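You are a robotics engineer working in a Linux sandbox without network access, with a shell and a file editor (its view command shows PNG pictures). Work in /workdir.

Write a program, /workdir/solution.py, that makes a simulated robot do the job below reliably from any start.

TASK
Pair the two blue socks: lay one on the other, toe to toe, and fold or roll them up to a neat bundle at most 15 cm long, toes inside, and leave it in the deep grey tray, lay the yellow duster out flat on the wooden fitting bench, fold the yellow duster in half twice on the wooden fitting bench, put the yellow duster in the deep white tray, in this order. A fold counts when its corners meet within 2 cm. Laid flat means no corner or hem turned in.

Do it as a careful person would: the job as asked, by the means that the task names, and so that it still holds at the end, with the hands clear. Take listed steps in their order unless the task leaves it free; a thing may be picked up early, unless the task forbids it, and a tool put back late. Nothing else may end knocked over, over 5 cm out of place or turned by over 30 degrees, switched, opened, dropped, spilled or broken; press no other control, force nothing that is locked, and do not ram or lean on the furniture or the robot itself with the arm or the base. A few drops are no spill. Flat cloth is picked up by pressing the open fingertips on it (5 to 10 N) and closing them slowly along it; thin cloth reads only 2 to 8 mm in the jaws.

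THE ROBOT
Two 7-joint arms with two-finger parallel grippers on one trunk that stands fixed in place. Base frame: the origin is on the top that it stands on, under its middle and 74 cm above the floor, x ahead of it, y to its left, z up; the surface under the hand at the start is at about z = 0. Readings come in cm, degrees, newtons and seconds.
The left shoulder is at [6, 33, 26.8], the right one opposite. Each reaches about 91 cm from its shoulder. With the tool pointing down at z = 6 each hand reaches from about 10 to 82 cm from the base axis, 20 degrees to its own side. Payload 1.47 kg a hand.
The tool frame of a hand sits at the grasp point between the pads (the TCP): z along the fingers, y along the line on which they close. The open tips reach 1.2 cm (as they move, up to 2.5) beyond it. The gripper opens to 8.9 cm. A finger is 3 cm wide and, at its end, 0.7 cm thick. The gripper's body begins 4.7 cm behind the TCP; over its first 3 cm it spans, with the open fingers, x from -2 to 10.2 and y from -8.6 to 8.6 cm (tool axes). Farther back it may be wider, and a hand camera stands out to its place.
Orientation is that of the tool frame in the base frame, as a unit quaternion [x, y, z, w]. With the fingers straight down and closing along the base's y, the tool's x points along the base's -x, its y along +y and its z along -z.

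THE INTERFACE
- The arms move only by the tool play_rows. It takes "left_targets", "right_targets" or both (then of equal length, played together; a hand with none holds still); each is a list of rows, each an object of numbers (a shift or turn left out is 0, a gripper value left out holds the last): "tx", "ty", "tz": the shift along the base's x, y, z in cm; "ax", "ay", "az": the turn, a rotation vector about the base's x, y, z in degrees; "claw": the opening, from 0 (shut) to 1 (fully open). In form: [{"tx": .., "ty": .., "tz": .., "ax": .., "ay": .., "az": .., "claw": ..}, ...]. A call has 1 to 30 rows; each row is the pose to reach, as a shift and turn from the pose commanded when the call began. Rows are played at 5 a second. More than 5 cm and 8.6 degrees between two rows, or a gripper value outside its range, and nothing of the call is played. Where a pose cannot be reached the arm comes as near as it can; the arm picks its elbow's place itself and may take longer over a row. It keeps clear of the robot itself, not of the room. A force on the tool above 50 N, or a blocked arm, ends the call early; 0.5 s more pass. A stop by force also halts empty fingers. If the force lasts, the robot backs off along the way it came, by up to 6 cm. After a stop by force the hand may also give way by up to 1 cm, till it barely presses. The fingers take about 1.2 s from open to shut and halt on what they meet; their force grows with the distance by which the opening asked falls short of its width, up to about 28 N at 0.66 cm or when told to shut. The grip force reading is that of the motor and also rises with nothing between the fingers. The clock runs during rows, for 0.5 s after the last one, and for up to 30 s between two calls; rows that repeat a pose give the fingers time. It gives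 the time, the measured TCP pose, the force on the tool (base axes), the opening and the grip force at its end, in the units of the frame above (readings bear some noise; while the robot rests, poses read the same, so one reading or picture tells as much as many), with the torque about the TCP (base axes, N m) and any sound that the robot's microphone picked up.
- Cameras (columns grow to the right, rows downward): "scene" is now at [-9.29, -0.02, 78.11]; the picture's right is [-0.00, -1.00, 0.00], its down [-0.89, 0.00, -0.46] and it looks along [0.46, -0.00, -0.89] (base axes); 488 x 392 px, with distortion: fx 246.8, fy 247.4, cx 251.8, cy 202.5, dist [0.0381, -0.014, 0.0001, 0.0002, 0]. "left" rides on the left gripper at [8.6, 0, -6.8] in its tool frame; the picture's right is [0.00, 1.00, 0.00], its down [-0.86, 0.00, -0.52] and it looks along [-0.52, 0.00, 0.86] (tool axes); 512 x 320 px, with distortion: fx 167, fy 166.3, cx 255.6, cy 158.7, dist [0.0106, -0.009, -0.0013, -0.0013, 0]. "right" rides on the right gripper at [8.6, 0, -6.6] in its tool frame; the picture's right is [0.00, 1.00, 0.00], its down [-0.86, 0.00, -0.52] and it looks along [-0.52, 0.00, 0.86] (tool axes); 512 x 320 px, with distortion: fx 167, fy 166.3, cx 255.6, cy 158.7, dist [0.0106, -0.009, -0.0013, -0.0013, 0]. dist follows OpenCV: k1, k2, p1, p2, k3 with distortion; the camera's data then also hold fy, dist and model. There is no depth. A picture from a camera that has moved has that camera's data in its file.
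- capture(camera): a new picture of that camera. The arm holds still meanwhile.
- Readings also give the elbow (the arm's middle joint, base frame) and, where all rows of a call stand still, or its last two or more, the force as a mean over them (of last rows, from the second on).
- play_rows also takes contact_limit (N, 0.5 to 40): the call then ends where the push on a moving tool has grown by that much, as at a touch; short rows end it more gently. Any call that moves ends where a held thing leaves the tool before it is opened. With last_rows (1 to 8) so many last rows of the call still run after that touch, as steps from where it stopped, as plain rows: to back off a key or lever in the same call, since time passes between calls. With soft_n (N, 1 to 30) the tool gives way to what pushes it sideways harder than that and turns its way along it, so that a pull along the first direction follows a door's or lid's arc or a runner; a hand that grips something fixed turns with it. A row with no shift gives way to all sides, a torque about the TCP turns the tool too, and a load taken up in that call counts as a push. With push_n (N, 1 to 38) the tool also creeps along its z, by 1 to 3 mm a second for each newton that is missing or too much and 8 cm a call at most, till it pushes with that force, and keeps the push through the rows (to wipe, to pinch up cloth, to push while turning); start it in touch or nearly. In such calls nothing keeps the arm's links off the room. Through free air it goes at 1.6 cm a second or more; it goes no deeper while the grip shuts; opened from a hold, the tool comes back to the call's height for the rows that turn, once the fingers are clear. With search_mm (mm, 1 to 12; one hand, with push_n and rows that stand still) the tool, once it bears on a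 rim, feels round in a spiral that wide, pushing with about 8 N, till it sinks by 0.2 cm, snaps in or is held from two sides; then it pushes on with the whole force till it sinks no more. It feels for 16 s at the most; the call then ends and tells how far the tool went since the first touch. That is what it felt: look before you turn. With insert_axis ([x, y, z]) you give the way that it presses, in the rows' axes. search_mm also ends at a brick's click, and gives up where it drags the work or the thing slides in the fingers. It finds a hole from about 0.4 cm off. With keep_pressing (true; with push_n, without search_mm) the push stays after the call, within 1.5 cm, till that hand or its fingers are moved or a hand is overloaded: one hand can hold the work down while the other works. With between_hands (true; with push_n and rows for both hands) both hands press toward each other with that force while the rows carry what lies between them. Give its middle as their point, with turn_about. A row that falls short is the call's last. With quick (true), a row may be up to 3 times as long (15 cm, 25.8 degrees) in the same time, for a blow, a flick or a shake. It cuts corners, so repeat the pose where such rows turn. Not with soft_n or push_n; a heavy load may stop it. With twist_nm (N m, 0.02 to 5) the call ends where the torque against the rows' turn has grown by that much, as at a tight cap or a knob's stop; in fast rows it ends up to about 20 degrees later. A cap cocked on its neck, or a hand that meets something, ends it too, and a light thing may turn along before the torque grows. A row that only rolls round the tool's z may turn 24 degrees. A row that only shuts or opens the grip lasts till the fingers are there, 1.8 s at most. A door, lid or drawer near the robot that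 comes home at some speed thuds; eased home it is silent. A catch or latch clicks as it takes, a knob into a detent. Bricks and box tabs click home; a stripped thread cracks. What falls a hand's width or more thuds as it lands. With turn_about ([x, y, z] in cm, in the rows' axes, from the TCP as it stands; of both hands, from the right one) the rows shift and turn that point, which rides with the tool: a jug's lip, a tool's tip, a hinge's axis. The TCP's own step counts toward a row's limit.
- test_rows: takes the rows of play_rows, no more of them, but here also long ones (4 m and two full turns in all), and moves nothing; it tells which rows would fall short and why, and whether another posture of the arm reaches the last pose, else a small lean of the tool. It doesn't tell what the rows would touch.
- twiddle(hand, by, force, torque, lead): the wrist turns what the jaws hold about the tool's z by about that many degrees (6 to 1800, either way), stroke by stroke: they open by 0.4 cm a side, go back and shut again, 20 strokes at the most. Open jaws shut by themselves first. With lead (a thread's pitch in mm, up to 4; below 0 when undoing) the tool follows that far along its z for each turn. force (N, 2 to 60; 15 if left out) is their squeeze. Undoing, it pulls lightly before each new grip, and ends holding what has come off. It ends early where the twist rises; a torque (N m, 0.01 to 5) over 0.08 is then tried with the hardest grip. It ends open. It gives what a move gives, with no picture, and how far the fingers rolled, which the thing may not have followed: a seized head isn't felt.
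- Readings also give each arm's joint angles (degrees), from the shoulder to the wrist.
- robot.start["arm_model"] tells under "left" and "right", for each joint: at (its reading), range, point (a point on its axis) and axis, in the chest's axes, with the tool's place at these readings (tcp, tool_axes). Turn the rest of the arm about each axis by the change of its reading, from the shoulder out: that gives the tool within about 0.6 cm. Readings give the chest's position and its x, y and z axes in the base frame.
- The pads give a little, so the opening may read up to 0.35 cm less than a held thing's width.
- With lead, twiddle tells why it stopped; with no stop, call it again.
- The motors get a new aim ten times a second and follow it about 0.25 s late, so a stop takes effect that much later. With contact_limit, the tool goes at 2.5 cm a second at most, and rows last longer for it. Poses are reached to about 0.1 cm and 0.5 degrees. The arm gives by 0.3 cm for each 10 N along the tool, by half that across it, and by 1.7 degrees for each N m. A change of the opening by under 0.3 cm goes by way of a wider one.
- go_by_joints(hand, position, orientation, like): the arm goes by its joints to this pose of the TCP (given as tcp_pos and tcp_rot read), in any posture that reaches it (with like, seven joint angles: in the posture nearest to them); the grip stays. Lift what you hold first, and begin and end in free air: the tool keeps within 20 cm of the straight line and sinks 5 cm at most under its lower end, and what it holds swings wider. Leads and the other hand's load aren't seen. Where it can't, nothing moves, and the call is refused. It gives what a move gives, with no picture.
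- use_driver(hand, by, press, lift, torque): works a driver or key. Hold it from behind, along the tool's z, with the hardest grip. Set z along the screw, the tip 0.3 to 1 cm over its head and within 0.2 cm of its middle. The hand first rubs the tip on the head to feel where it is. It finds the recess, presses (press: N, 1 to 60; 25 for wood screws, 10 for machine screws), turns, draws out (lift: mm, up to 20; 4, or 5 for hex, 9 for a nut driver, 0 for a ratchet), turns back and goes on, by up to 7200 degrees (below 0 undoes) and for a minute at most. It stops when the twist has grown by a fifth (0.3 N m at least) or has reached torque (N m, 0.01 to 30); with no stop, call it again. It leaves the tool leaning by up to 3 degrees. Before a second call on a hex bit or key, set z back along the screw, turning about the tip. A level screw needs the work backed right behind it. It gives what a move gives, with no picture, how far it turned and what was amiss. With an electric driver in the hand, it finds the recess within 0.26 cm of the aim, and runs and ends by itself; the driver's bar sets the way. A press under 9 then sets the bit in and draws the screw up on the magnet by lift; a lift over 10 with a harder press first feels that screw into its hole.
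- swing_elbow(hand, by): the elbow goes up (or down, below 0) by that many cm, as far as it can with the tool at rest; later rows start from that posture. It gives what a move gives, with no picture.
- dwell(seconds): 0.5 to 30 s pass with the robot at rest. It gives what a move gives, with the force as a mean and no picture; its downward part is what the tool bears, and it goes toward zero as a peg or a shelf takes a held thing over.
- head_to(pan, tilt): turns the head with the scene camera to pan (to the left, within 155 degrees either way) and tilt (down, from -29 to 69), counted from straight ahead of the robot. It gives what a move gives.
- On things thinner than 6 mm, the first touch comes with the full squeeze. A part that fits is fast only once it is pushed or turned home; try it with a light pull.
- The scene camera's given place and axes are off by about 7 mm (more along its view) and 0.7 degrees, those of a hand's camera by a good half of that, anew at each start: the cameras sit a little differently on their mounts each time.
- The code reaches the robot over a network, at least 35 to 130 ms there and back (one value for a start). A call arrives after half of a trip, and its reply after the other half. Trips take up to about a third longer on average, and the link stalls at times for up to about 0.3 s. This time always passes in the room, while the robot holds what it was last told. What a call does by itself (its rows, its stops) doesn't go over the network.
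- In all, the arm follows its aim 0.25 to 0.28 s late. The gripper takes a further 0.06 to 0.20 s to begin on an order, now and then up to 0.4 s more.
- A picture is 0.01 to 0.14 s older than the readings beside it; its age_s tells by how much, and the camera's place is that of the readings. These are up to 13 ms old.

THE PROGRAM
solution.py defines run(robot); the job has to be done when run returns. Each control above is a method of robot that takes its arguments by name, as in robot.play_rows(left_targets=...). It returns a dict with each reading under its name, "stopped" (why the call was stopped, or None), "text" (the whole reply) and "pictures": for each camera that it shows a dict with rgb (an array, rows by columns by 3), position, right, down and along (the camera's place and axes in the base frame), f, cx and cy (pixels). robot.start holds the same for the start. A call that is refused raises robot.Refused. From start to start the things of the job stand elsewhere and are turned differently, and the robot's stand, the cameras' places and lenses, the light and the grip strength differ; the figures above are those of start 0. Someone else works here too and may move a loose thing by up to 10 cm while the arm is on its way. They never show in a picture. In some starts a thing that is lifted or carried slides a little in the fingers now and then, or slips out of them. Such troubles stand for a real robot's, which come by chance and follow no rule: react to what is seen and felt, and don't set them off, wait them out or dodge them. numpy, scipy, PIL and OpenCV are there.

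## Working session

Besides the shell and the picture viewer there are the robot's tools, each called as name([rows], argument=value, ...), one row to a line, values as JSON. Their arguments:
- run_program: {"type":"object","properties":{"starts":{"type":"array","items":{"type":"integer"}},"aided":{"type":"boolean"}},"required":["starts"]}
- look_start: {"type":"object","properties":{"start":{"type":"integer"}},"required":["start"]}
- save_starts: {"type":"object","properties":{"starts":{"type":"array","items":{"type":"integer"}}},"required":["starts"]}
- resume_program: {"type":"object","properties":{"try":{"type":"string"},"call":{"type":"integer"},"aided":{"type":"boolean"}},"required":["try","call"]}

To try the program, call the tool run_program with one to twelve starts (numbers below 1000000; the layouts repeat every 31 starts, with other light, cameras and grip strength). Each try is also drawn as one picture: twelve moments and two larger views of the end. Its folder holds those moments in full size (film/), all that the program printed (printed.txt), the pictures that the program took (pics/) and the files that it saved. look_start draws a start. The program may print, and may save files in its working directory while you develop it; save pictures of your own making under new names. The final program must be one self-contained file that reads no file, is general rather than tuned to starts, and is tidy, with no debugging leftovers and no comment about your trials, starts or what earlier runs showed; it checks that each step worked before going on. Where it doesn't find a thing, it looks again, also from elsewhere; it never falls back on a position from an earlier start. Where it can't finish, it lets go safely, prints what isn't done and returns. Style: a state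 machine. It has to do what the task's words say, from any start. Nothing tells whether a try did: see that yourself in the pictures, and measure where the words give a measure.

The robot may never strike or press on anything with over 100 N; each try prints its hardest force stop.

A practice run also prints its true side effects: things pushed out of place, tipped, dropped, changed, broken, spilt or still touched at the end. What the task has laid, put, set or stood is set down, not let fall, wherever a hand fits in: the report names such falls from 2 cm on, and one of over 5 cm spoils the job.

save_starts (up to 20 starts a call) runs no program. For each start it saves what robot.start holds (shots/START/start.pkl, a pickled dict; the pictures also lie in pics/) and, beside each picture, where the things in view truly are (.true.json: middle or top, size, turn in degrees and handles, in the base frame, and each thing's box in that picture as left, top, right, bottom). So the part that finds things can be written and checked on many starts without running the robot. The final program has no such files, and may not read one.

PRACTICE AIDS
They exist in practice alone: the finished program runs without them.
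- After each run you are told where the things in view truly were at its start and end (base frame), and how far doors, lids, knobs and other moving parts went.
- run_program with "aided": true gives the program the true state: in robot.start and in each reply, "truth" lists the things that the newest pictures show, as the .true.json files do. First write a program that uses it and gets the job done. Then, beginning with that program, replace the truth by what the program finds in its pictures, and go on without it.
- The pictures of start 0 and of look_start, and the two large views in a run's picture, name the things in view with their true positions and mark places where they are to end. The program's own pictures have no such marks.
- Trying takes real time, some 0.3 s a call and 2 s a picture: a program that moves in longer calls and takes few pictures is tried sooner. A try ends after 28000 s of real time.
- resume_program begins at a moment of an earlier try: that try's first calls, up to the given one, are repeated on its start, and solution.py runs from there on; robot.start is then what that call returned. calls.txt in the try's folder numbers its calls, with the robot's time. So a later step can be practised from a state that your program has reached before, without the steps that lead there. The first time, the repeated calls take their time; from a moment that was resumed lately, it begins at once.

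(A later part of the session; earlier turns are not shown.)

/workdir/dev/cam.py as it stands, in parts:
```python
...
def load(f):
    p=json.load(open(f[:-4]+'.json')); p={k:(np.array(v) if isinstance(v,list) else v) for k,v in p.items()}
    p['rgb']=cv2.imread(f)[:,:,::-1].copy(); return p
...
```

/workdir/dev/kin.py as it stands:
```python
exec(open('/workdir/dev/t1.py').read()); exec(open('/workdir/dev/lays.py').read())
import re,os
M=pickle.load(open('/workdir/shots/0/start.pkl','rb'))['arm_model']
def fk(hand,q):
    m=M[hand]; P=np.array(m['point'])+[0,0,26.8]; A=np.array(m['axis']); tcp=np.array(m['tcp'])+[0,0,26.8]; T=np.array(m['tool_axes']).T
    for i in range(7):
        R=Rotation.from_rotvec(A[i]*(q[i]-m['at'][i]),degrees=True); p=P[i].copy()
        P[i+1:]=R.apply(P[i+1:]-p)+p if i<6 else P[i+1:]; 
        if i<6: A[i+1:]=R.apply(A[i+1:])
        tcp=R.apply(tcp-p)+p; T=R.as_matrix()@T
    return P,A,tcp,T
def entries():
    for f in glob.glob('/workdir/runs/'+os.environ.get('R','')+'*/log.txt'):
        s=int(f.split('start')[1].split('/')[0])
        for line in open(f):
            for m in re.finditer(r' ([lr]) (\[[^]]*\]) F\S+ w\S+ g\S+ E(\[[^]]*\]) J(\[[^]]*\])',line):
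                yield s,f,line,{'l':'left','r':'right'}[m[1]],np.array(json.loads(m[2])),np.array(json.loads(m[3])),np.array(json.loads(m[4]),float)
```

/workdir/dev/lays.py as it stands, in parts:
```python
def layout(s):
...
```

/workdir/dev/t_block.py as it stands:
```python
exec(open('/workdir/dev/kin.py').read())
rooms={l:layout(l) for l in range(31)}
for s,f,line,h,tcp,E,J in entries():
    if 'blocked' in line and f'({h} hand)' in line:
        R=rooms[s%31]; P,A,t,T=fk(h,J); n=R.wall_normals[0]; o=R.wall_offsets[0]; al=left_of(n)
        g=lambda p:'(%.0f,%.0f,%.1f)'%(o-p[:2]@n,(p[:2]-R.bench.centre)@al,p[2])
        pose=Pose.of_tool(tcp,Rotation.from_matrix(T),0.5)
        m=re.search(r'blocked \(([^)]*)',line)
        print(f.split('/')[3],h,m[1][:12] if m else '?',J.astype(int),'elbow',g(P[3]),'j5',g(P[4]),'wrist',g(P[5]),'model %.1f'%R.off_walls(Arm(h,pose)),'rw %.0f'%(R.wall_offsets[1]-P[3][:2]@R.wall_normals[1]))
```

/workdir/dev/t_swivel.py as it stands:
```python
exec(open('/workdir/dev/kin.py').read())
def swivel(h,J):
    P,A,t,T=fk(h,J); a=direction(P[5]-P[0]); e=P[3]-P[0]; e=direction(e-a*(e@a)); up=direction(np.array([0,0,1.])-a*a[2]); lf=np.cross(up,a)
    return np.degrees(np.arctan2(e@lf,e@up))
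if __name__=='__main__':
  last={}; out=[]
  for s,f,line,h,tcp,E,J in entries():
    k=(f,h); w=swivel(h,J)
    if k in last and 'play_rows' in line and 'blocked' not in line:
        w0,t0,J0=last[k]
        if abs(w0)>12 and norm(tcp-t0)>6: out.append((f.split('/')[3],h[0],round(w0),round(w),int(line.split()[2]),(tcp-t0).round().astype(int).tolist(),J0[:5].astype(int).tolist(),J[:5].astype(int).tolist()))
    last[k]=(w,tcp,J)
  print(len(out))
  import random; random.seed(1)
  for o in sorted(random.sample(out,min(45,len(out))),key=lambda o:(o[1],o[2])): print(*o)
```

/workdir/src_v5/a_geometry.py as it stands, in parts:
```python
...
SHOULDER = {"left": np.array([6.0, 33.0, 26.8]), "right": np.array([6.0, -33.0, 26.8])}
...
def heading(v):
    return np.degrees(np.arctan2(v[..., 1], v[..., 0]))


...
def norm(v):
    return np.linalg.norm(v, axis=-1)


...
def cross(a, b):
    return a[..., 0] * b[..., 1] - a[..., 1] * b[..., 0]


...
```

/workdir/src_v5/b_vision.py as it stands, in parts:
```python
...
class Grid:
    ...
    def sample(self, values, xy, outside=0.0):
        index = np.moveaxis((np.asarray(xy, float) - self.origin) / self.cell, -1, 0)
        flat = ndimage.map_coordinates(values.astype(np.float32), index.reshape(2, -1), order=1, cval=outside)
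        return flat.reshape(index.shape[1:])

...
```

```bash
cd /workdir; python dev/t_block.py | sort | awk '{print}' | grep -v -E "028_start5 .*(\[ *(19|20|23|24) )" | cut -c1-200; grep -aH "blocked" runs/030_start{373,380,402}/log.txt runs/029_start30/log.txt | grep SETBACK | cut -c1-300; python - <<'E'
exec(open('/workdir/dev/kin.py').read())
for l in range(31):
    R=layout(l); s=pickle.load(open(f'/workdir/shots/{l}/start.pkl','rb'))
    print(l,'n',heading(R.wall_normals).round(),'off R',(R.wall_offsets-R.wall_normals@SHOULDER['right'][:2]).round(),'L',(R.wall_offsets-R.wall_normals@SHOULDER['left'][:2]).round(),np.round(s['left_joint angles']).astype(int),np.round(s['right_joint angles']).astype(int),{k:t.centre.round().tolist() for k,t in R.trays.items()})
for l in (31,32,33,34,36,44):
    s=pickle.load(open(f'/workdir/shots/{l}/start.pkl','rb')); print(l,np.round(s['left_joint angles']).astype(int),np.round(s['right_joint angles']).astype(int))
E
```

```text
012_start2 right forearm on s [ 15   1 -10 127   0  53 -90] elbow (57,-57,56.0) j5 (25,-54,41.0) wrist (25,-54,41.0) model -3.4 rw 10
012_start2 right upper arm on [ 12 -30   2 131   1  80 -91] elbow (72,-59,54.8) j5 (38,-51,55.9) wrist (38,-51,55.9) model -6.4 rw 8
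012_start2 right upper arm on [ 28 -19  -3 148  -1  52 -89] elbow (66,-60,56.2) j5 (38,-46,40.7) wrist (38,-46,40.7) model -5.2 rw 7
012_start2 right upper arm on [ 34 -14  10 117   3  78 -91] elbow (65,-58,56.5) j5 (39,-34,56.2) wrist (39,-34,56.2) model -3.2 rw 9
012_start2 right upper arm on [ 39 -12   7 142   2  51 -90] elbow (64,-58,56.5) j5 (42,-36,40.4) wrist (42,-36,40.4) model -2.4 rw 9
012_start2 right upper arm on [ 53 -11  12 141   3  51 -93] elbow (64,-57,56.5) j5 (50,-29,40.4) wrist (50,-29,40.4) model -1.9 rw 10
014_start250 right upper arm on [ 38 -14   6 121   1  73 -74] elbow (64,-58,56.5) j5 (39,-34,53.9) wrist (39,-34,53.9) model -3.3 rw 9
014_start64 right upper arm on [ 41 -12   6 119   1  73 -66] elbow (64,-58,56.5) j5 (40,-32,53.9) wrist (40,-32,53.9) model -2.5 rw 9
018_start27 right ? [ 28  15  12  96   0  56 -32] elbow (23,-31,53.8) j5 (20,3,48.9) wrist (20,3,48.9) model -0.4 rw 36
018_start27 right ? [ 28  16  13  94   0  56 -31] elbow (23,-31,53.6) j5 (21,4,49.4) wrist (21,4,49.4) model -0.5 rw 36
018_start27 right ? [ 30  17  10  92   1  62 -32] elbow (23,-30,53.3) j5 (20,4,49.6) wrist (20,4,49.6) model -0.6 rw 37
018_start27 right forearm on s [ 29  17  11  93   1  57 -32] elbow (23,-30,53.3) j5 (20,4,49.1) wrist (20,4,49.1) model -0.4 rw 37
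020_start13 right ? [-36   2  46 108   9  62 117] elbow (57,-57,56.0) j5 (22,-51,51.9) wrist (22,-51,51.9) model -3.0 rw 10
020_start5 right forearm on s [140 -39 -61 106 -36  93 -93] elbow (10,-38,51.2) j5 (27,-8,60.3) wrist (27,-8,60.3) model -12.2 rw 29
021_start13 right ? [-25 -65  17 174  16  72 156] elbow (84,-46,43.7) j5 (51,-57,39.5) wrist (51,-57,39.5) model -2.7 rw 21
021_start13 right ? [-29 -67  19 172  19  74 153] elbow (84,-44,42.8) j5 (51,-57,40.8) wrist (51,-57,40.8) model -2.9 rw 23
021_start13 right forearm on s [-21 -65  15 174  14  71 156] elbow (85,-47,43.8) j5 (51,-57,39.6) wrist (51,-57,39.6) model -2.3 rw 20
021_start13 right forearm on s [-22 -64  15 174  14  71 156] elbow (84,-47,44.2) j5 (51,-57,39.4) wrist (51,-57,39.4) model -2.5 rw 20
021_start13 right forearm on s [-22 -66  15 174  14  72 156] elbow (85,-47,43.3) j5 (52,-57,39.8) wrist (52,-57,39.8) model -2.4 rw 20
021_start13 right forearm on s [-22 -66  16 174  14  72 156] elbow (85,-47,43.3) j5 (51,-57,39.7) wrist (51,-57,39.7) model -2.2 rw 20
021_start13 right forearm on s [-22 -66  16 174  14  72 156] elbow (85,-47,43.3) j5 (51,-57,39.7) wrist (51,-57,39.7) model -2.2 rw 20
021_start13 right forearm on s [-23 -66  16 174  15  72 156] elbow (85,-47,43.3) j5 (51,-57,39.7) wrist (51,-57,39.7) model -2.5 rw 20
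021_start13 right forearm on s [-23 -66  16 174  15  72 156] elbow (85,-47,43.3) j5 (51,-57,39.7) wrist (51,-57,39.7) model -2.5 rw 20
021_start13 right forearm on s [-23 -66  16 174  15  72 156] elbow (85,-47,43.3) j5 (51,-57,39.7) wrist (51,-57,39.7) model -2.5 rw 20
021_start13 right forearm on s [-25 -65  17 173  16  71 156] elbow (84,-46,43.7) j5 (51,-57,40.1) wrist (51,-57,40.1) model -2.5 rw 21
021_start13 right forearm on s [-25 -65  17 173  16  72 156] elbow (84,-46,43.7) j5 (51,-57,40.1) wrist (51,-57,40.1) model -2.6 rw 21
021_start13 right forearm on s [-25 -65  18 173  16  71 156] elbow (84,-46,43.7) j5 (51,-57,40.0) wrist (51,-57,40.0) model -2.4 rw 21
021_start13 right forearm on s [-26 -65  18 173  17  72 156] elbow (84,-45,43.7) j5 (51,-57,40.0) wrist (51,-57,40.0) model -2.7 rw 22
021_start5 right ? [136 -30 -65 118 -35  64 -94] elbow (13,-39,53.3) j5 (31,-8,52.5) wrist (31,-8,52.5) model -5.5 rw 28
021_start5 right forearm on s [ 143  -24  -78  115  -26   59 -100] elbow (16,-37,54.0) j5 (30,-5,50.1) wrist (30,-5,50.1) model -3.9 rw 30
021_start5 right forearm on s [136 -30 -64 119 -35  64 -94] elbow (13,-39,53.3) j5 (32,-9,52.2) wrist (32,-9,52.2) model -5.7 rw 28
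021_start5 right forearm on s [139 -35 -73 111 -37  68 -82] elbow (11,-38,51.7) j5 (24,-5,53.4) wrist (24,-5,53.4) model -7.5 rw 29
021_start5 right forearm on s [141 -36 -70 112 -47  71 -76] elbow (11,-37,51.6) j5 (27,-6,54.0) wrist (27,-6,54.0) model -7.4 rw 30
021_start5 right forearm on s [142 -30 -82 110 -36  60 -79] elbow (13,-37,52.5) j5 (23,-3,51.1) wrist (23,-3,51.1) model -5.1 rw 30
021_start5 right forearm on s [143 -32 -84 106 -38  73 -73] elbow (12,-36,51.9) j5 (21,-2,52.2) wrist (21,-2,52.2) model -7.3 rw 31
021_start5 right forearm on s [144 -28 -83 107 -32  66 -83] elbow (14,-36,53.0) j5 (24,-3,52.7) wrist (24,-3,52.7) model -6.3 rw 31
021_start5 right forearm on s [145 -26 -77 114 -31  60 -97] elbow (15,-37,53.7) j5 (31,-5,50.9) wrist (31,-5,50.9) model -4.0 rw 30
021_start5 right forearm on s [145 -32 -81 108 -37  67 -79] elbow (12,-36,52.1) j5 (24,-3,52.3) wrist (24,-3,52.3) model -6.0 rw 31
021_start5 right forearm on s [145 -33 -80 106 -36  70 -82] elbow (12,-36,51.9) j5 (24,-3,53.5) wrist (24,-3,53.5) model -6.8 rw 31
021_start5 right forearm on s [146 -26 -77 114 -32  61 -96] elbow (15,-36,53.7) j5 (32,-5,50.9) wrist (32,-5,50.9) model -3.9 rw 31
021_start5 right forearm on s [147 -30 -78 114 -34  62 -94] elbow (14,-36,52.7) j5 (30,-5,50.4) wrist (30,-5,50.4) model -4.0 rw 31
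021_start5 right forearm on s [149 -31 -77 113 -38  64 -92] elbow (13,-35,52.5) j5 (31,-5,51.2) wrist (31,-5,51.2) model -4.0 rw 32
022_start5 right ? [ 137  -18  -72  124  -19   59 -106] elbow (19,-38,55.2) j5 (33,-8,46.2) wrist (33,-8,46.2) model -1.2 rw 29
023_start24 left hand on the  [56 37  1 91 -5 55 85] elbow (51,4,47.0) j5 (20,-3,32.1) wrist (20,-3,32.1) model 5.0 rw 71
023_start24 left hand on the  [57 37  0 86 -7 66 88] elbow (51,4,47.0) j5 (19,-3,34.9) wrist (19,-3,34.9) model 3.9 rw 71
023_start5 left hand on the  [55 37  2 90 -5 56 79] elbow (51,-1,47.0) j5 (20,-8,32.6) wrist (20,-8,32.6) model 5.2 rw 66
027_start24 right forearm on s [ 28   8   2 110   0  75 -46] elbow (23,-30,55.1) j5 (15,3,45.9) wrist (15,3,45.9) model 0.2 rw 37
027_start24 right forearm on s [ 32  18   0  89   0  81 -32] elbow (23,-25,53.0) j5 (15,9,50.5) wrist (15,9,50.5) model -0.7 rw 42
027_start3 right forearm on s [  53    8   12  100    9   79 -124] elbow (28,-20,55.1) j5 (40,13,52.0) wrist (40,13,52.0) model 0.1 rw 47
027_start5 right forearm on s [ 36 -26  -1 144   0  38 -48] elbow (27,-52,55.4) j5 (21,-18,46.2) wrist (21,-18,46.2) model -1.4 rw 15
028_start15 left hand on some [-14  -6   0 102 -12  88 107] elbow (65,34,56.5) j5 (32,42,60.6) wrist (32,42,60.6) model 6.4 rw 101
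028_start2 right upper arm on [ 102   -2   16  147   77  125 -104] elbow (65,-54,56.3) j5 (77,-31,32.6) wrist (77,-31,32.6) model 1.8 rw 13
028_start2 right upper arm on [100  -4 -20 141   9  51 -76] elbow (61,-54,56.4) j5 (57,-26,36.5) wrist (57,-26,36.5) model -0.3 rw 13
028_start2 right upper arm on [102  -3 -15 130   5  69 -95] elbow (62,-54,56.3) j5 (60,-22,41.9) wrist (60,-22,41.9) model -0.0 rw 13
028_start24 right ? [ 55  23   1  70   0 100 150] elbow (29,-23,51.7) j5 (35,11,57.7) wrist (35,11,57.7) model 4.0 rw 44
028_start24 right forearm on s [ 52  15   6  90  -2  80 -13] elbow (28,-26,53.8) j5 (36,8,52.4) wrist (36,8,52.4) model 2.8 rw 41
028_start24 right forearm on s [58 12  1 95  0 73 -9] elbow (29,-28,54.4) j5 (37,6,51.8) wrist (37,6,51.8) model 1.9 rw 39
028_start3 right ? [ 60  23  -6  70   2 106 131] elbow (30,-13,51.7) j5 (36,21,57.7) wrist (36,21,57.7) model 4.1 rw 54
028_start3 right forearm on s [51 19  6 80 -2 84 -2] elbow (28,-14,52.8) j5 (35,20,55.2) wrist (35,20,55.2) model 3.2 rw 53
028_start5 right ? [ 21  -5   3 130   1  55  15] elbow (25,-41,56.4) j5 (13,-11,43.2) wrist (13,-11,43.2) model 0.2 rw 26
028_start5 right ? [ 32   3   0 120  -2  58   2] elbow (24,-37,55.8) j5 (17,-5,43.6) wrist (17,-5,43.6) model 0.5 rw 30
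028_start5 right ? [ 32  -3  -4 128   1  56   1] elbow (25,-40,56.3) j5 (15,-9,43.0) wrist (15,-9,43.0) model 0.4 rw 27
028_start5 right forearm on s [124 -36 -57 130 -41  61 -96] elbow (10,-42,52.2) j5 (28,-12,49.2) wrist (28,-12,49.2) model -3.6 rw 25
028_start5 right forearm on s [129 -38 -58 124 -39  72 -97] elbow (10,-41,51.6) j5 (28,-11,52.3) wrist (28,-11,52.3) model -6.6 rw 26
028_start5 right forearm on s [133 -40 -60 119 -38  78 -96] elbow (9,-40,50.9) j5 (27,-10,54.2) wrist (27,-10,54.2) model -8.0 rw 27
028_start5 right forearm on s [136 -41 -61 115 -38  83 -96] elbow (9,-39,50.6) j5 (27,-9,55.9) wrist (27,-9,55.9) model -9.2 rw 28
028_start5 right forearm on s [140 -43 -62 113 -40  88 -94] elbow (8,-37,49.9) j5 (27,-8,56.4) wrist (27,-8,56.4) model -9.9 rw 30
028_start8 left ? [-13  -6  -1 101 -12  89 107] elbow (65,34,56.5) j5 (32,43,61.2) wrist (32,43,61.2) model 6.2 rw 101
028_start8 right arm near the [ 99 -33  -9 150   7  73 127] elbow (65,-44,54.2) j5 (66,-10,45.4) wrist (66,-10,45.4) model 16.5 rw 23
029_start1 right forearm on s [ 16 -50  -9 149 -11  75  79] elbow (86,-59,49.6) j5 (51,-53,51.7) wrist (51,-53,51.7) model -0.3 rw 8
029_start1 right forearm on s [ 17 -49  -9 142 -11  82  79] elbow (85,-59,49.9) j5 (51,-53,55.6) wrist (51,-53,55.6) model -0.1 rw 8
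029_start30 right ? [ 16 -58   0 144  -1  96  98] elbow (84,-54,46.8) j5 (51,-44,56.9) wrist (51,-44,56.9) model 0.4 rw 13
029_start30 right forearm on s [ 15 -60   0 152   0  90  98] elbow (84,-53,46.0) j5 (51,-44,52.6) wrist (51,-44,52.6) model 0.6 rw 14
030_start373 right forearm on s [ 17 -50  -8 146  -9  82  80] elbow (86,-59,49.6) j5 (51,-52,53.6) wrist (51,-52,53.6) model -0.6 rw 8
030_start373 right forearm on s [ 18 -50  -8 141  -9  86  79] elbow (85,-59,49.6) j5 (52,-52,56.6) wrist (52,-52,56.6) model -0.4 rw 8
030_start380 right hand on some [ 22   5   8  88 -11  95 127] elbow (61,-29,55.5) j5 (31,-12,61.5) wrist (31,-12,61.5) model 3.9 rw 38
030_start402 right ? [ 54 -44 -26 151 -18  71 -97] elbow (71,-63,51.2) j5 (43,-42,46.9) wrist (43,-42,46.9) model 1.1 rw 4
030_start402 right forearm on s [ 29 -51  -5 142  -6  92 -59] elbow (79,-57,49.3) j5 (48,-43,56.4) wrist (48,-43,56.4) model -0.5 rw 10
030_start402 right forearm on s [ 29 -51  -5 147  -6  88 -58] elbow (79,-57,49.3) j5 (48,-42,53.4) wrist (48,-42,53.4) model -0.6 rw 10
runs/030_start373/log.txt:SETBACK stopped in row 6 (right hand): the arm was blocked (forearm on something outside); the commanded pose is now the measured one
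runs/030_start380/log.txt:SETBACK stopped in row 1 (right hand): the arm was blocked (hand on something outside); the commanded pose is now the measured one
runs/030_start402/log.txt:SETBACK stopped in row 26 (right hand): the arm was blocked; the commanded pose is now the measured one
runs/030_start402/log.txt:SETBACK stopped in row 14 (right hand): the arm was blocked (forearm on something outside); the commanded pose is now the measured one
runs/029_start30/log.txt:SETBACK stopped in row 1 (right hand): the arm was blocked; the commanded pose is now the measured one
0 n [  0. -90.] off R [68. 34.] L [ 68. 100.] [-47 -28  21 129  10  78 150] [  33   11    9   89   -2   81 -138] {'white': [25.0, 10.0], 'grey': [7.0, 55.0]}
1 n [  0. -90.] off R [68. 14.] L [68. 80.] [-70 -24  38 123  14  76 142] [  38   14    6   92   -1   74 -136] {'white': [30.0, 34.0], 'grey': [11.0, 70.0]}
2 n [  0. -90.] off R [62. 10.] L [62. 76.] [-44 -22   7 119   3  83 142] [  40   16    5   91   -1   73 -135] {'white': [7.0, 53.0], 'grey': [2.0, 79.0]}
3 n [ -45. -135.] off R [26. 38.] L [73. 85.] [-64 -26  35 117  15  84 147] [ -16   17   48  104  -14   65 -142] {'white': [16.0, 11.0], 'grey': [37.0, 52.0]}
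4 n [  0. -90.] off R [68. 34.] L [ 68. 100.] [-35 -21   6 124   2  76 150] [  45    6    5   96    0   78 -130] {'white': [21.0, 16.0], 'grey': [8.0, 53.0]}
5 n [ -45. -135.] off R [26. 23.] L [73. 70.] [-38 -13  12 115   3  78 154] [146 -43 -64 106 -38  95 -95] {'white': [37.0, 14.0], 'grey': [46.0, 58.0]}
6 n [  0. -90.] off R [62. 10.] L [62. 76.] [-40 -22   8 125   3  76 147] [  43   19    5   82   -2   78 -132] {'white': [13.0, 51.0], 'grey': [5.0, 81.0]}
7 n [  0. -90.] off R [68. 34.] L [ 68. 100.] [-43 -42  20 145  14  76 149] [  44    3    4   95    0   82 -132] {'white': [16.0, 13.0], 'grey': [12.0, 52.0]}
8 n [  0. -90.] off R [68. 34.] L [ 68. 100.] [-77 -22  51 126  18  69 145] [  46    5    4   97    0   78 -130] {'white': [24.0, 15.0], 'grey': [10.0, 54.0]}
9 n [  0. -90.] off R [68. 34.] L [ 68. 100.] [-32 -20  11 127   4  73 157] [  43    3    5  103    0   74 -132] {'white': [24.0, 18.0], 'grey': [8.0, 52.0]}
10 n [ -45. -135.] off R [26. 28.] L [73. 75.] [-73 -22  44 130  16  66 143] [  25   25   17   77   -7   78 -138] {'white': [28.0, 41.0], 'grey': [46.0, 62.0]}
11 n [  0. -90.] off R [68. 34.] L [ 68. 100.] [-63 -21  34 130  12  68 144] [  41   18    6   85   -2   77 -133] {'white': [22.0, 17.0], 'grey': [8.0, 51.0]}
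12 n [ -45. -135.] off R [26. 28.] L [73. 75.] [-56 -25  26 123  11  80 146] [  -3   27   61   89  -24   78 -120] {'white': [26.0, 38.0], 'grey': [44.0, 60.0]}
13 n [  0. -90.] off R [62. 10.] L [62. 76.] [-33 -23   7 128   3  75 152] [-102  -26   87  102   27   81  160] {'white': [6.0, 51.0], 'grey': [5.0, 79.0]}
14 n [  0. -90.] off R [68. 14.] L [68. 80.] [-44 -24  18 121   7  82 152] [  32   10   10   88   -2   82 -139] {'white': [26.0, 44.0], 'grey': [8.0, 72.0]}
15 n [  0. -90.] off R [68. 34.] L [ 68. 100.] [-74 -22  46 129  17  68 143] [  36   14    7   96   -2   70 -136] {'white': [29.0, 20.0], 'grey': [9.0, 54.0]}
16 n [  0. -90.] off R [62. 10.] L [62. 76.] [-44 -21  12 119   4  82 146] [  46    6    4  102    0   73 -130] {'white': [5.0, 53.0], 'grey': [6.0, 79.0]}
17 n [  0. -90.] off R [62. 10.] L [62. 76.] [-45 -35  12 139   7  76 143] [  36   12    6   87   -1   82 -138] {'white': [5.0, 55.0]}
18 n [  0. -90.] off R [68. 34.] L [ 68. 100.] [-46 -14  18 117   4  77 150] [  34   12    9   95   -2   74 -137] {'white': [30.0, 20.0]}
19 n [  0. -90.] off R [68. 34.] L [ 68. 100.] [-43 -21  10 127   4  74 146] [  43    6    8   96   -1   79 -130] {'white': [30.0, 21.0], 'grey': [7.0, 54.0]}
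20 n [  0. -90.] off R [68. 34.] L [ 68. 100.] [-47 -23  12 125   5  78 142] [  40   17    6   93   -2   70 -134] {'white': [18.0, 14.0], 'grey': [7.0, 52.0]}
21 n [ -45. -135.] off R [26. 38.] L [73. 85.] [-57 -15  38 126  10  66 156] [  -3   28   37   88  -18   70 -143] {'white': [18.0, 14.0], 'grey': [35.0, 50.0]}
22 n [  0. -90.] off R [62. 10.] L [62. 76.] [-53 -46  30 131  21  91 150] [  27   10   14  103   -3   67 -138] {'white': [5.0, 55.0], 'grey': [2.0, 80.0]}
23 n [  0. -90.] off R [62. 10.] L [62. 76.] [-44 -35  23 128  13  85 154] [  43   19    4   83   -1   78 -133] {'white': [16.0, 53.0]}
24 n [ -45. -135.] off R [26. 28.] L [73. 75.] [-46 -20  30 127  10  71 160] [ -11   36   81   78  -35   94 -115] {'white': [25.0, 22.0], 'grey': [42.0, 59.0]}
25 n [ -45. -135.] off R [26. 28.] L [73. 75.] [-43 -21  12 124   4  77 147] [ -22   25   72  102  -25   71 -122] {'white': [29.0, 41.0], 'grey': [45.0, 58.0]}
26 n [  0. -90.] off R [68. 34.] L [ 68. 100.] [-42 -19  14 129   5  69 149] [  33   11    9   94   -2   74 -137] {'white': [24.0, 13.0], 'grey': [9.0, 50.0]}
27 n [ -45. -135.] off R [26. 23.] L [73. 70.] [-41 -26  17 123   7  82 153] [  16   23   24   88   -9   72 -139] {'white': [30.0, 46.0], 'grey': [48.0, 62.0]}
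28 n [ -45. -135.] off R [26. 28.] L [73. 75.] [-39 -27  23 132  11  74 158] [   2   22   39   90  -14   73 -137] {'white': [30.0, 36.0], 'grey': [43.0, 59.0]}
29 n [  0. -90.] off R [62. 10.] L [62. 76.] [-40 -21   4 118   1  82 143] [  45    4    4   97    0   79 -131] {'white': [4.0, 52.0], 'grey': [6.0, 78.0]}
30 n [  0. -90.] off R [62. 20.] L [62. 86.] [-56 -22  25 123   9  77 145] [  43    6    7   96   -1   78 -129] {'white': [29.0, 25.0], 'grey': [3.0, 64.0]}
31 [-48 -32  18 129  10  82 146] [  46    5    4   98    0   77 -130]
32 [-44 -24   7 121   3  83 142] [  45    5    5   95    0   79 -130]
33 [-62 -22  30 120  11  80 144] [  45    4    4   99    0   77 -131]
34 [  50  -34  -43  132  -23   76 -162] [ -12   30   62   85  -27   81 -130]
36 [-43 -18  28 119   9  77 162] [   4   20   33   97  -12   67 -140]
44 [-45 -23   7 120   3  83 141] [ 53   7 -55 114   7  62 175]
```

```bash
cd /workdir; cat > dev/t_ik.py <<'E'
exec(open('/workdir/dev/t_swivel.py').read().split("if __name__")[0])
import random
def follow(h,q,q1,W=np.ones(7),n=25):
    q=q.copy(); _,_,t0,T0=fk(h,q); _,_,t1,T1=fk(h,q1); rv=Rotation.from_matrix(T1@T0.T).as_rotvec()
    for k in list(range(1,n+1))+[n]:
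        P,A,t,T=fk(h,q); tt=t0+(t1-t0)*k/n; TT=Rotation.from_rotvec(rv*k/n).as_matrix()@T0
        e=np.r_[(tt-t)/100,Rotation.from_matrix(TT@T.T).as_rotvec()]; Jm=np.vstack([np.cross(A,(t-P)/100).T,A.T])
        q+=np.degrees(W*(Jm.T@np.linalg.solve((Jm*W)@Jm.T+1e-6*np.eye(6),e)))
    return q
last={}; S=[]
for s,f,line,h,tcp,E,J in entries():
    k=(f,h)
    if k in last and 'play_rows' in line and 'blocked' not in line:
        t0,J0=last[k]
        if norm(tcp-t0)>10 and abs(J[6]-J0[6])<120: S.append((f.split('/')[3],h,J0,J,int(line.split()[2]),tcp-t0))
    last[k]=(tcp,J)
random.seed(2); big=[x for x in S if abs(swivel(x[1],x[2]))>13]; print(len(S),len(big))
for name,h,J0,J,n,d in sorted(random.sample(big,32),key=lambda x:swivel(x[1],x[2]))+random.sample(S,12):
    q=follow(h,J0,J); print(name[:3],h[0],n,d.round().astype(int),'sw %.0f -> real %.0f pred %.0f'%(swivel(h,J0),swivel(h,J),swivel(h,q)),J0[:3].astype(int),J[:3].astype(int),q[:3].round().astype(int))
E
time python dev/t_ik.py
```

```text
2203 239
027 r 14 [10  4 13] sw -50 -> real -44 pred -44 [ 27 -54 -70] [ 57 -50 -51] [ 56 -49 -50]
021 r 4 [  0   3 -16] sw -40 -> real -41 pred -41 [145 -33 -80] [ 174  -42 -109] [ 174  -42 -109]
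016 l 10 [-19  -9  17] sw -30 -> real -29 pred -29 [ 60  50 -40] [107  29 -64] [106  28 -63]
029 r 15 [23  5  2] sw -28 -> real -26 pred -30 [ 33 -29 -73] [ 127  -32 -124] [ 124  -35 -120]
018 l 15 [-4  4 -8] sw -24 -> real -18 pred -19 [-13 -46  26] [-17 -42  25] [-17 -42  26]
016 r 14 [ 13  24 -11] sw -23 -> real -0 pred -0 [ 12 -50 -20] [17  2 10] [18  2  9]
018 l 7 [-5 12 16] sw -15 -> real -45 pred -45 [-22 -16  60] [ -8 -61  27] [ -8 -61  27]
018 l 20 [ 33  -4 -29] sw -14 -> real 12 pred 12 [-35 -58   6] [-29  28  26] [-30  28  27]
028 r 20 [ 33  -4 -29] sw 13 -> real -2 pred -2 [ -2 -60   5] [-7 26  5] [-6 26  4]
016 l 14 [-22  -1 -21] sw 13 -> real 12 pred 11 [19 17 43] [35 19 39] [36 19 38]
016 l 10 [ -1  18 -21] sw 13 -> real 5 pred 6 [19 17 43] [ 6 10 32] [ 4 10 34]
016 r 14 [ -9  28 -13] sw 13 -> real 61 pred 66 [-28 -48  12] [ -5 -63  71] [ -7 -68  72]
016 r 19 [ 33   0 -29] sw 13 -> real -2 pred -2 [ 15 -50   8] [ 8 30  4] [ 8 30  4]
030 r 20 [ 33   0 -29] sw 15 -> real -6 pred -7 [-12 -53   8] [-11  32  12] [-12  32  13]
016 r 19 [ 33   0 -29] sw 16 -> real -3 pred -3 [ 14 -49  10] [ 8 31  6] [ 7 31  7]
016 l 10 [-8  4 18] sw 17 -> real 7 pred 7 [33 46 23] [34 14 25] [33 14 26]
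016 l 10 [-8  4 18] sw 19 -> real 8 pred 9 [31 47 26] [30 15 29] [29 15 30]
016 l 18 [ -9  -2 -21] sw 20 -> real 38 pred 36 [-45  18  70] [-67  38  83] [-67  35  82]
018 r 11 [ 12 -10 -19] sw 21 -> real -1 pred -1 [ -7 -47  18] [-17   4  16] [-18   4  17]
016 l 10 [-8  4 18] sw 27 -> real 13 pred 13 [26 49 36] [19 17 43] [19 17 43]
016 l 10 [-8  4 18] sw 27 -> real 13 pred 13 [26 49 36] [19 17 43] [19 17 42]
018 l 28 [ -2   5 -19] sw 30 -> real 40 pred 40 [-54  26 106] [-36  40  80] [-36  40  80]
018 l 12 [15 -2 17] sw 32 -> real 40 pred 41 [-10  31  81] [-26  34  93] [-26  35  94]
030 l 6 [ 0  0 10] sw 33 -> real 45 pred 45 [114 -34 -74] [114 -54 -51] [113 -53 -51]
017 l 15 [ -2 -42   0] sw 39 -> real 47 pred 49 [-55  43  68] [18 65 54] [17 66 55]
018 l 7 [ 8 10 -5] sw 42 -> real 41 pred 40 [-7 38 78] [-9 40 70] [-9 40 69]
018 l 11 [ 10 -10 -19] sw 45 -> real 56 pred 58 [26 40 75] [40 70 61] [40 71 63]
017 l 20 [-32  -9 -29] sw 49 -> real 36 pred 37 [-6 44 72] [ 1 40 67] [ 1 41 67]
018 r 15 [-24   3   1] sw 53 -> real 48 pred 47 [-104  -68  121] [-62 -54 113] [-62 -53 114]
018 l 7 [-9  6 17] sw 57 -> real 45 pred 45 [27 63 68] [26 40 75] [26 40 75]
018 l 12 [-4 17 17] sw 67 -> real 66 pred 66 [13 70 76] [-38  55 110] [-38  55 110]
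018 l 15 [-23  -7   1] sw 70 -> real 65 pred 68 [-21  73  79] [-10  66  83] [-10  68  84]
031 r 16 [ 2  4 21] sw 1 -> real -6 pred -6 [-16 -18   2] [-10 -50  -5] [-10 -50  -5]
016 r 14 [-29 -11  10] sw 3 -> real -11 pred -10 [13 20 -8] [  1 -48 -10] [  0 -48  -9]
018 l 20 [-32  -9 -29] sw 47 -> real 33 pred 33 [-5 42 70] [ 2 37 65] [ 2 37 65]
029 l 20 [ 33   4 -29] sw -6 -> real 1 pred 1 [ 45 -18  14] [28 38  2] [29 38  1]
031 l 15 [-22   1  30] sw 1 -> real -3 pred -2 [47 31  2] [ 54 -10  14] [ 57 -10  11]
028 r 17 [ 2 22  2] sw -3 -> real -3 pred 1 [-10  21   8] [30 40  4] [35 40 -2]
029 r 18 [-33 -25  29] sw 0 -> real -9 pred -10 [25 45  0] [ 15 -48  -6] [ 16 -48  -7]
030 l 18 [ -8  -3 -15] sw -0 -> real 1 pred 1 [44 14 -1] [50 23  2] [51 23  1]
030 l 14 [ 4 -2 17] sw -8 -> real 4 pred 6 [ 54 -18  28] [ 77 -35  -6] [ 79 -35  -8]
031 l 7 [ 0  0 10] sw 0 -> real -4 pred -3 [ 40 -18   0] [ 40 -68   3] [ 40 -68   2]
029 r 14 [-21  -2   1] sw -1 -> real 1 pred 1 [ 4 24  2] [  4 -15   2] [  4 -15   2]
023 r 13 [-8 18  2] sw 0 -> real 10 pred 9 [ -5 -12   0] [ 21 -24  24] [ 22 -24  22]
real	0m1.334s
user	0m1.469s
sys	0m0.046s
```

```bash
cd /workdir; cp -r src src_v6; cat src/b_vision.py
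```

```text
# --------------------------------------------------------------------------------------------
# Pictures
# --------------------------------------------------------------------------------------------

BENCH_SIZE = np.array([134.0, 78.0])
WOOD = np.array([1.21, 1.0, 0.733])     # the bench's red, green and blue in neutral light


class Grid:
    """A square raster on a level plane; rows run along x and columns along y."""

    def __init__(self, centre, half, cell):
        self.cell = cell
        self.origin = np.asarray(centre, float) - half
        steps = np.arange(int(2 * half / cell) + 1) * cell
        self.points = np.stack(np.meshgrid(self.origin[0] + steps, self.origin[1] + steps, indexing="ij"), -1)

    def sample(self, values, xy, outside=0.0):
        index = np.moveaxis((np.asarray(xy, float) - self.origin) / self.cell, -1, 0)
        flat = ndimage.map_coordinates(values.astype(np.float32), index.reshape(2, -1), order=1, cval=outside)
        return flat.reshape(index.shape[1:])

    def blobs(self, mask, least_area):
        """The connected parts of a mask, largest first."""
        labels, count = ndimage.label(mask)
        areas = np.bincount(labels.ravel(), minlength=count + 1)[1:] * self.cell ** 2
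        return [labels == i + 1 for i in np.argsort(-areas) if areas[i] >= least_area]

    def outline(self, mask, spacing):
        """Evenly spaced points anticlockwise round a blob."""
        contours = cv2.findContours(mask.astype(np.uint8), cv2.RETR_EXTERNAL, cv2.CHAIN_APPROX_NONE)[0]
        points = self.origin + max(contours, key=len)[:, 0, ::-1] * self.cell
        points = ndimage.gaussian_filter1d(points, 1.2, axis=0, mode="wrap")
        if cross(points, np.roll(points, -1, axis=0)).sum() < 0:
            points = points[::-1]
        loop = np.vstack([points, points[:1]])
        run = np.r_[0.0, np.cumsum(norm(np.diff(loop, axis=0)))]
        marks = np.linspace(0, run[-1], max(int(run[-1] / spacing), 8), endpoint=False)
        return np.stack([np.interp(marks, run, loop[:, k]) for k in range(2)], -1)


class View:
    """One picture with the place of its camera."""

    def __init__(self, picture):
        self.rgb = np.asarray(picture["rgb"], np.float32)
        self.position = np.array(picture["position"], float)
        self.axes = np.array([picture["right"], picture["down"], picture["along"]], float)
        self.focal = np.array([picture["f"], picture.get("fy", picture["f"])], float)
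        self.middle = np.array([picture["cx"], picture["cy"]], float)
        self.lens = np.array(picture.get("dist", np.zeros(5)), float)
        self.blocked = np.zeros(self.rgb.shape[:2], bool)

    def project(self, points):
        local = (np.asarray(points, float) - self.position) @ self.axes.T
        depth = np.maximum(local[..., 2], 1e-3)
        x, y = local[..., 0] / depth, local[..., 1] / depth
        k1, k2, p1, p2, k3 = self.lens
        r2 = np.minimum(x * x + y * y, 4.5)
        gain = 1 + r2 * (k1 + r2 * (k2 + r2 * k3))
        bent = np.stack([x * gain + 2 * p1 * x * y + p2 * (r2 + 2 * x * x),
                         y * gain + p1 * (r2 + 2 * y * y) + 2 * p2 * x * y], -1)
        return np.where(local[..., 2:] > 0.5, np.clip(bent * self.focal + self.middle, -1e4, 1e4), -1e4)

    def from_above(self, grid, z):
        """The colours of a level plane as seen from above, and where that plane is in view."""
        points = np.dstack([grid.points, np.full(grid.points.shape[:2], z)])
        pixels = self.project(points).astype(np.float32)
        colours = cv2.remap(cv2.GaussianBlur(self.rgb, (0, 0), 0.6), pixels, None, cv2.INTER_LINEAR)
        seen = cv2.remap((~self.blocked).astype(np.float32), pixels, None, cv2.INTER_LINEAR) > 0.99
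        return colours + 4.0, seen

    def balance(self, bench):
        """Takes the colour cast out of the picture, judged by the bench's wood."""
        grid = Grid(bench.centre, 80.0, 1.0)
        colours, seen = self.from_above(grid, 0.0)
        tint = colours / colours[..., 1:2] / WOOD
        wood = seen & (bench.distance(grid.points) < -2.0) & (np.abs(np.log(tint)) < [0.13, 1.0, 0.2]).all(axis=-1)
        if wood.sum() > 100:
            self.rgb = ((self.rgb + 4.0) / np.median(tint[wood], axis=0) - 4.0).astype(np.float32)

    def block(self, balls):
        """Marks the parts of the picture that balls cover."""
        canvas = self.blocked.astype(np.uint8)
        for centre, radius in zip(balls.centres, balls.radii):
            ray = direction(centre - self.position)
            side = direction(np.cross(ray, self.axes[1]))
            pixels = self.project(centre + 1.05 * radius * unit(np.arange(0.0, 360.0, 30.0)) @ [side, np.cross(ray, side)])
            if pixels.min() > -1e4:
                cv2.fillConvexPoly(canvas, cv2.convexHull(pixels.round().astype(np.int32)), 1)
        self.blocked = canvas > 0

    def block_fingers(self, tcp, rotation, opening):
        """Marks the parts of a hand camera's picture that its own gripper covers."""
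        canvas = np.zeros(self.blocked.shape, np.uint8)
        end = finger_length(opening)
        for side in (-1, 1):
            corners = [[x, side * (opening / 2 + y), z] for x in (-1.7, 1.7)
                       for y, z in ((-0.15, end + 0.15), (1.1, end + 0.15), (-0.3, -4.7), (4.4, -4.7), (2.0, end - 2.5))]
            pixels = self.project(tcp + rotation.apply(corners))
            cv2.fillConvexPoly(canvas, cv2.convexHull(pixels.round().astype(np.int32)), 1)
        canvas[int(self.project(tcp + rotation.apply([2.0, 0.0, -4.4]))[1]):] = 1
        self.blocked = canvas > 0

    def mount_error(self, tcp, rotation):
        """How far a hand camera sits from its given place, in tool axes, judged by where its open
        fingertips appear. None if they do not stand out from what is behind them."""
        def expected(error):
            marks = []
            for side in (-1, 1):
                near = self.project(tcp + rotation.apply([1.43, side * (OPEN / 2 + 0.49), 1.2] - error))
                far = self.project(tcp + rotation.apply([-1.0, side * OPEN / 2, 1.2] - error))
                marks += [near[0], near[1], far[0]]
            return np.array(marks)

        found = []
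        for side, (u, v, _) in zip((-1, 1), expected(np.zeros(3)).round().astype(int).reshape(2, 3)):
            window = cv2.GaussianBlur(self.rgb[v - 16:v + 44, u - 28:u + 28].max(axis=2), (0, 0), 0.6)
            window = cv2.resize(window, None, fx=4, fy=4, interpolation=cv2.INTER_CUBIC)
            dark, light = np.percentile(window, [12, 60])
            labels, _ = ndimage.label(window < (dark + light) / 2)
            if light < 1.6 * dark or not labels[-1].any():
                return None
            rows, columns = np.nonzero(labels == np.bincount(labels[-1])[1:].argmax() + 1)
            innermost = columns.max() + 1 if side < 0 else columns.min()
            found += [(columns[rows < rows.min() + 10].mean() + 0.5) / 4 + u - 28.5,
                      rows.min() / 4 + v - 16.5, innermost / 4 + u - 28.5]
        fit = least_squares(lambda error: expected(error) - found, np.zeros(3))
        return fit.x if np.abs(fit.fun).max() < 1.5 and norm(fit.x) < 2.0 else None


def is_yellow(colours):
    red, green, blue = np.moveaxis(colours, -1, 0)
    fair = (green > 1.9 * blue) & (red < 1.55 * green) & (red > green) & (red > 35)
    return ndimage.binary_propagation(fair & (green > 2.25 * blue), mask=fair)


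def is_blue(colours):
    red, green, blue = np.moveaxis(colours, -1, 0)
    sure = (blue > 1.42 * red) & (blue > 1.17 * green) & (blue > 30)
    sure = ndimage.binary_opening(sure, iterations=2)
    return ndimage.binary_dilation(sure, iterations=4, mask=blue > red)


@dataclass
class Corner:
    """A corner of an outline."""
    xy: np.ndarray
    inward: np.ndarray      # along its bisector
    angle: float
    legs: tuple             # how far the outline runs straight before and after it
    blunt: float            # how far the outline stays from the point
    index: int

    def quality(self):
        """Near 1 for a sharp right angle with straight sides, as a cloth's own corner has."""
        sides = np.clip(np.array(self.legs) / 6.0, 0.0, 1.0) ** 0.7
        return float(np.exp(-((self.angle - 88) / 20) ** 2 - (max(self.blunt - 0.3, 0.0) / 0.45) ** 2) * sides.prod())


class Shape:
    """A patch of cloth as seen from above."""
    SPACING = 0.2           # of the outline's points
    SPAN = 9                # points to either side over which an angle is taken

    def __init__(self, grid, mask, seen):
        self.grid, self.mask, self.seen = grid, ndimage.binary_fill_holes(mask), seen
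        self.points = grid.points[self.mask]
        self.area = len(self.points) * grid.cell ** 2
        self.centre = self.points.mean(axis=0)
        self.outline = grid.outline(self.mask, self.SPACING)
        self.unseen = grid.sample(ndimage.binary_erosion(seen, iterations=3), self.outline) < 0.5
        self.whole = not self.unseen.any()
        self.box = Box.around(self.outline)

    def cut_at_notches(self):
        """The patches that it falls into when it is cut between its two sharpest notches."""
        angles = self.angles()
        notches = np.nonzero(angles == ndimage.maximum_filter1d(angles, 25, mode="wrap"))[0]
        ends = self.outline[notches[np.argsort(-angles[notches])[:2]]]
        ends = (ends + 0.5 * direction(ends - ends.mean(axis=0)) - self.grid.origin) / self.grid.cell
        mask = cv2.line(self.mask.astype(np.uint8), *map(tuple, ends[[0, -1], ::-1].round().astype(int).tolist()), 0, 2)
        return [Shape(self.grid, blob, self.seen) for blob in self.grid.blobs(mask > 0, 25.0)]

    def distance(self, xy):
        """How far points are outside it; below zero inside."""
        cells = ndimage.distance_transform_edt(~self.mask) - ndimage.distance_transform_edt(self.mask)
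        return self.grid.sample(cells * self.grid.cell, xy, outside=50.0)

    def end(self, outward):
        """Where the outline crosses the line that leads outward from the middle."""
        along, across = turned(self.points - self.centre, -heading(outward)).T
        return self.centre + outward * along[np.abs(across) < 1.5].max()

    def extent(self, along):
        """Its length along a direction and its width across that."""
        return np.ptp(turned(self.outline, -heading(along)), axis=0)

    def arc(self, index, start, end):
        """The outline from start to end cm after the point with this index."""
        first, last = round(start / self.SPACING), round(end / self.SPACING)
        step = 1 if last >= first else -1
        return self.outline[(index + np.arange(first, last + step, step)) % len(self.outline)]

    def straight_run(self, index, sign):
        length = 2.0
        while length < 40:
            points = self.arc(index, sign * 0.7, sign * (length + 0.5))
            middle, along = fit_line(points)
            if np.abs(cross(points - middle, along)).max() > 0.2 + 0.01 * length:
                break
            length += 0.5
        return length

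    def angles(self):
        """The inner angle at each point of the outline."""
        before, after = (np.roll(self.outline, shift, axis=0) - self.outline for shift in (self.SPAN, -self.SPAN))
        return (heading(before) - heading(after)) % 360

    def corners(self, widest=140.0):
        angles, span = self.angles(), self.SPAN
        sharpest = angles == ndimage.minimum_filter1d(angles, 2 * span + 1, mode="wrap")
        hidden = ndimage.maximum_filter1d(self.unseen.astype(int), 2 * span + 1, mode="wrap") > 0
        found = []
        for i in np.nonzero(sharpest & (angles < widest) & ~hidden)[0]:
            legs = [self.straight_run(i, sign) for sign in (-1, 1)]
            back, ahead = (fit_line(self.arc(i, sign * 0.7, sign * min(max(leg - 0.5, 2.0), 4.5)))
                           for sign, leg in zip((-1, 1), legs))
            point = meet(back, ahead)
            blunt = float(norm(self.arc(i, -1.5, 1.5) - point).min())
            found.append(Corner(point if blunt < 0.7 else self.outline[i], direction(back[1] + ahead[1]),
                                (heading(back[1]) - heading(ahead[1])) % 360, tuple(legs), blunt, int(i)))
        return found


def cloth_in(view, colour, around, z=0.3, half=34.0, least_area=25.0):
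    """The patches of a colour within a square on the bench, largest first."""
    grid = Grid(around, half, 0.1)
    colours, seen = view.from_above(grid, z)
    return [Shape(grid, blob, seen) for blob in grid.blobs(colour(colours) & seen, least_area)]


def shift_since(shape, view, colour, near):
    """How far a shape's outline round a point is out in a newer picture; None if it is not there."""
    grid = Grid(near, 9.0, 0.1)
    colours, seen = view.from_above(grid, 0.3)
    mask = ndimage.binary_opening(colour(colours) & seen, iterations=2)
    distance = ndimage.distance_transform_edt(~(mask & ndimage.binary_dilation(seen & ~mask))) * grid.cell
    points = shape.outline[norm(shape.outline - near) < norm(shape.outline - near).min() + 3.5]
    points = points[grid.sample(ndimage.binary_erosion(seen, iterations=6), points) > 0.5]
    if len(points) < 10 or not mask.any():
        return None
    shifts = Grid(np.zeros(2), 1.5, 0.1).points.reshape(-1, 2)
    misfit = np.minimum(grid.sample(distance, points + shifts[:, None], 1.0), 1.0).mean(axis=1)
    best = (misfit + 0.06 * norm(shifts)).argmin()
    return shifts[best] if misfit[best] < 0.5 else None


def square_corners(shape):
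    """The corners, in order, of a patch that has four square corners and straight sides; else None."""
    corners = sorted(sorted(shape.corners(), key=Corner.quality)[-4:], key=lambda corner: corner.index)
    if not shape.whole or len(corners) < 4 or min(corner.quality() for corner in corners) < 0.45:
        return None
    points = np.array([corner.xy for corner in corners])
    sides = np.roll(points, -1, axis=0) - points
    dents = cross(direction(sides)[:, None], shape.outline - points[:, None]).min(axis=0)
    return corners if np.abs(dents).max() < 1.3 else None


class Sock:
    """The middle line of a sock, or of two that lie on each other: from the toe by the bend to the cuff."""

    def __init__(self, shape, toward_cuff=None):
        self.shape, box = shape, shape.box
        along, across = box.local(shape.points).T
        marks = np.linspace(-1, 1, 15) * max(box.size[0] / 2 - 5.0, 1.0)
        slices = [across[np.abs(along - mark) < 0.5] for mark in marks]
        line = box.centre + turned(np.c_[marks, [piece.mean() for piece in slices]], box.angle)
        halves = fit_line(line[5::-1]), fit_line(line[-6:])
        self.bend = meet(*halves) if abs(cross(halves[0][1], halves[1][1])) > 0.4 else line[7]
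        ends = []
        for _, outward in halves:
            out = (shape.points - self.bend) @ outward
            blunt = np.sum(out > out.max() - 2.5) if toward_cuff is None else outward @ toward_cuff
            ends.append((blunt, outward, self.bend + outward * out.max()))
        (_, self.foot, self.toe), (_, self.leg, self.cuff) = sorted(ends, key=lambda end: end[0])
        self.chord = direction(self.cuff - self.toe)
        self.heel_side = np.sign(cross(self.chord, self.bend - self.toe))      # 1 on the chord's left
        self.length = norm(self.toe - self.bend) + norm(self.cuff - self.bend)
        self.width = max(np.ptp(piece) for piece in slices)

    def on_foot(self, back, aside):
        """The point that lies so far back from the toe, and so far from the middle line toward the sole."""
        return self.toe - self.foot * back - left_of(self.foot) * self.heel_side * aside


class Surfaces:
    """Where a level plane in a picture shows cloth, wood, or something grey or white."""

    def __init__(self, view, grid, z):
        colours, seen = view.from_above(grid, z)
        self.cloth = seen & (is_yellow(colours) | is_blue(colours))
        bare = seen & ~self.cloth & (colours.max(axis=-1) > 30)
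        self.warmth = np.log(colours[..., 0] / colours[..., 2])
        self.brightness = colours[..., 1]
        self.wood = bare & (self.warmth > np.percentile(np.r_[self.warmth[bare], 0.5], 88) - 0.3)
        self.plain = bare & ~self.wood


def bench_in(views):
    """The rectangle of the wooden top that the robot stands on, from the head's pictures. It is
    fitted to the wood's edges together with the error in the camera's mounting."""
    grid = Grid((20.0, 10.0), 115.0, 0.5)
    woods = [ndimage.binary_opening(Surfaces(view, grid, 0.0).wood, iterations=3) for view in views]
    parts = grid.blobs(ndimage.binary_dilation(np.any(woods, axis=0), iterations=4), 3000.0)
    if not parts:
        return None
    rough = Box.around(grid.points[parts[0] & np.any(woods, axis=0)])
    rays = []
    for view, wood in zip(views, woods):
        edge = grid.points[ndimage.binary_dilation(~wood) & wood & ndimage.binary_erosion(view.from_above(grid, 0.0)[1], iterations=3)]
        edge = edge[np.abs(rough.distance(edge)) < 9.0][::3]
        rays.append((np.c_[edge, np.zeros(len(edge))] - view.position) @ view.axes.T)

    def misfit(x, tolerance):
        bench, shift, twist = Box(x[:2], x[2], BENCH_SIZE), x[3:6], Rotation.from_rotvec(x[6:], degrees=True)
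        parts = [x[3:] * tolerance * 0.4] * 8
        for view, local in zip(views, rays):
            origin, ray = view.position + shift @ view.axes, twist.apply(local) @ view.axes
            parts.append(bench.distance(origin[:2] - ray[:, :2] * origin[2] / ray[:, 2:]))
        return np.concatenate(parts)

    x = np.r_[rough.centre, rough.angle, np.zeros(6)]
    for tolerance in (4.0, 2.0, 1.0):
        x = least_squares(misfit, x, loss="arctan", f_scale=tolerance, args=(tolerance,)).x
    return Box(x[:2], x[2], BENCH_SIZE)


def tray_gone(view, tray):
    """Whether a picture shows the bench's wood where a tray should be."""
    grid = Grid(tray.centre, 30.0, 0.4)
    wood = ndimage.binary_opening(Surfaces(view, grid, TRAY_HEIGHT).wood, iterations=2)
    return np.sum(wood & (tray.distance(grid.points) < -1.5)) * grid.cell ** 2 > 12.0


def trays_in(view, bench, around):
    """The trays that a hand's picture shows near a point, each as (how white it is, its rim)."""
    grid = Grid(around, 42.0, 0.4)
    rim, foot = Surfaces(view, grid, TRAY_HEIGHT), Surfaces(view, grid, 0.0)
    on_bench = bench.distance(grid.points) < 1.0
    plain = rim.plain & on_bench & ~foot.wood
    inside = (plain - 3.0 * rim.wood - 0.7 * foot.wood - 1.0 * ~on_bench).astype(np.float32)
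    outside = (rim.wood | foot.wood).astype(np.float32)
    offsets, trays = Grid(np.zeros(2), 18.0, grid.cell).points, []
    for _ in range(2):
        fits = []
        for angle in np.arange(0.0, 90.0, 2.5):
            beyond = Box(np.zeros(2), angle, np.full(2, TRAY_SIDE)).distance(offsets)
            score = sum(cv2.filter2D(values, -1, part.astype(np.float32), borderType=cv2.BORDER_CONSTANT)
                        for values, part in ((inside, beyond < 0), (outside, (beyond >= 0) & (beyond < 1.6))))
            fits.append((score.max(), Box(grid.points.reshape(-1, 2)[score.argmax()], angle, np.full(2, TRAY_SIDE))))
        tray = max(fits, key=lambda fit: fit[0])[1]
        within = tray.distance(grid.points) < -0.5
        if plain[within].mean() < max(0.5 * (~rim.cloth[within]).mean(), 0.15) or rim.wood[within].mean() > 0.05:
            break
        near, floor = rim.wood & (tray.distance(grid.points) < 12.0), plain & (tray.distance(grid.points) < -2.0)
        brighter = np.percentile(rim.brightness[floor], 70) / np.median(rim.brightness[near])
        warmer = np.median(rim.warmth[floor]) - np.median(rim.warmth[near])
        trays.append(((brighter - 1.28) / 0.2 + (warmer + 0.51) / 0.05, tray))
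        inside[within] = -3.0
    return trays
```

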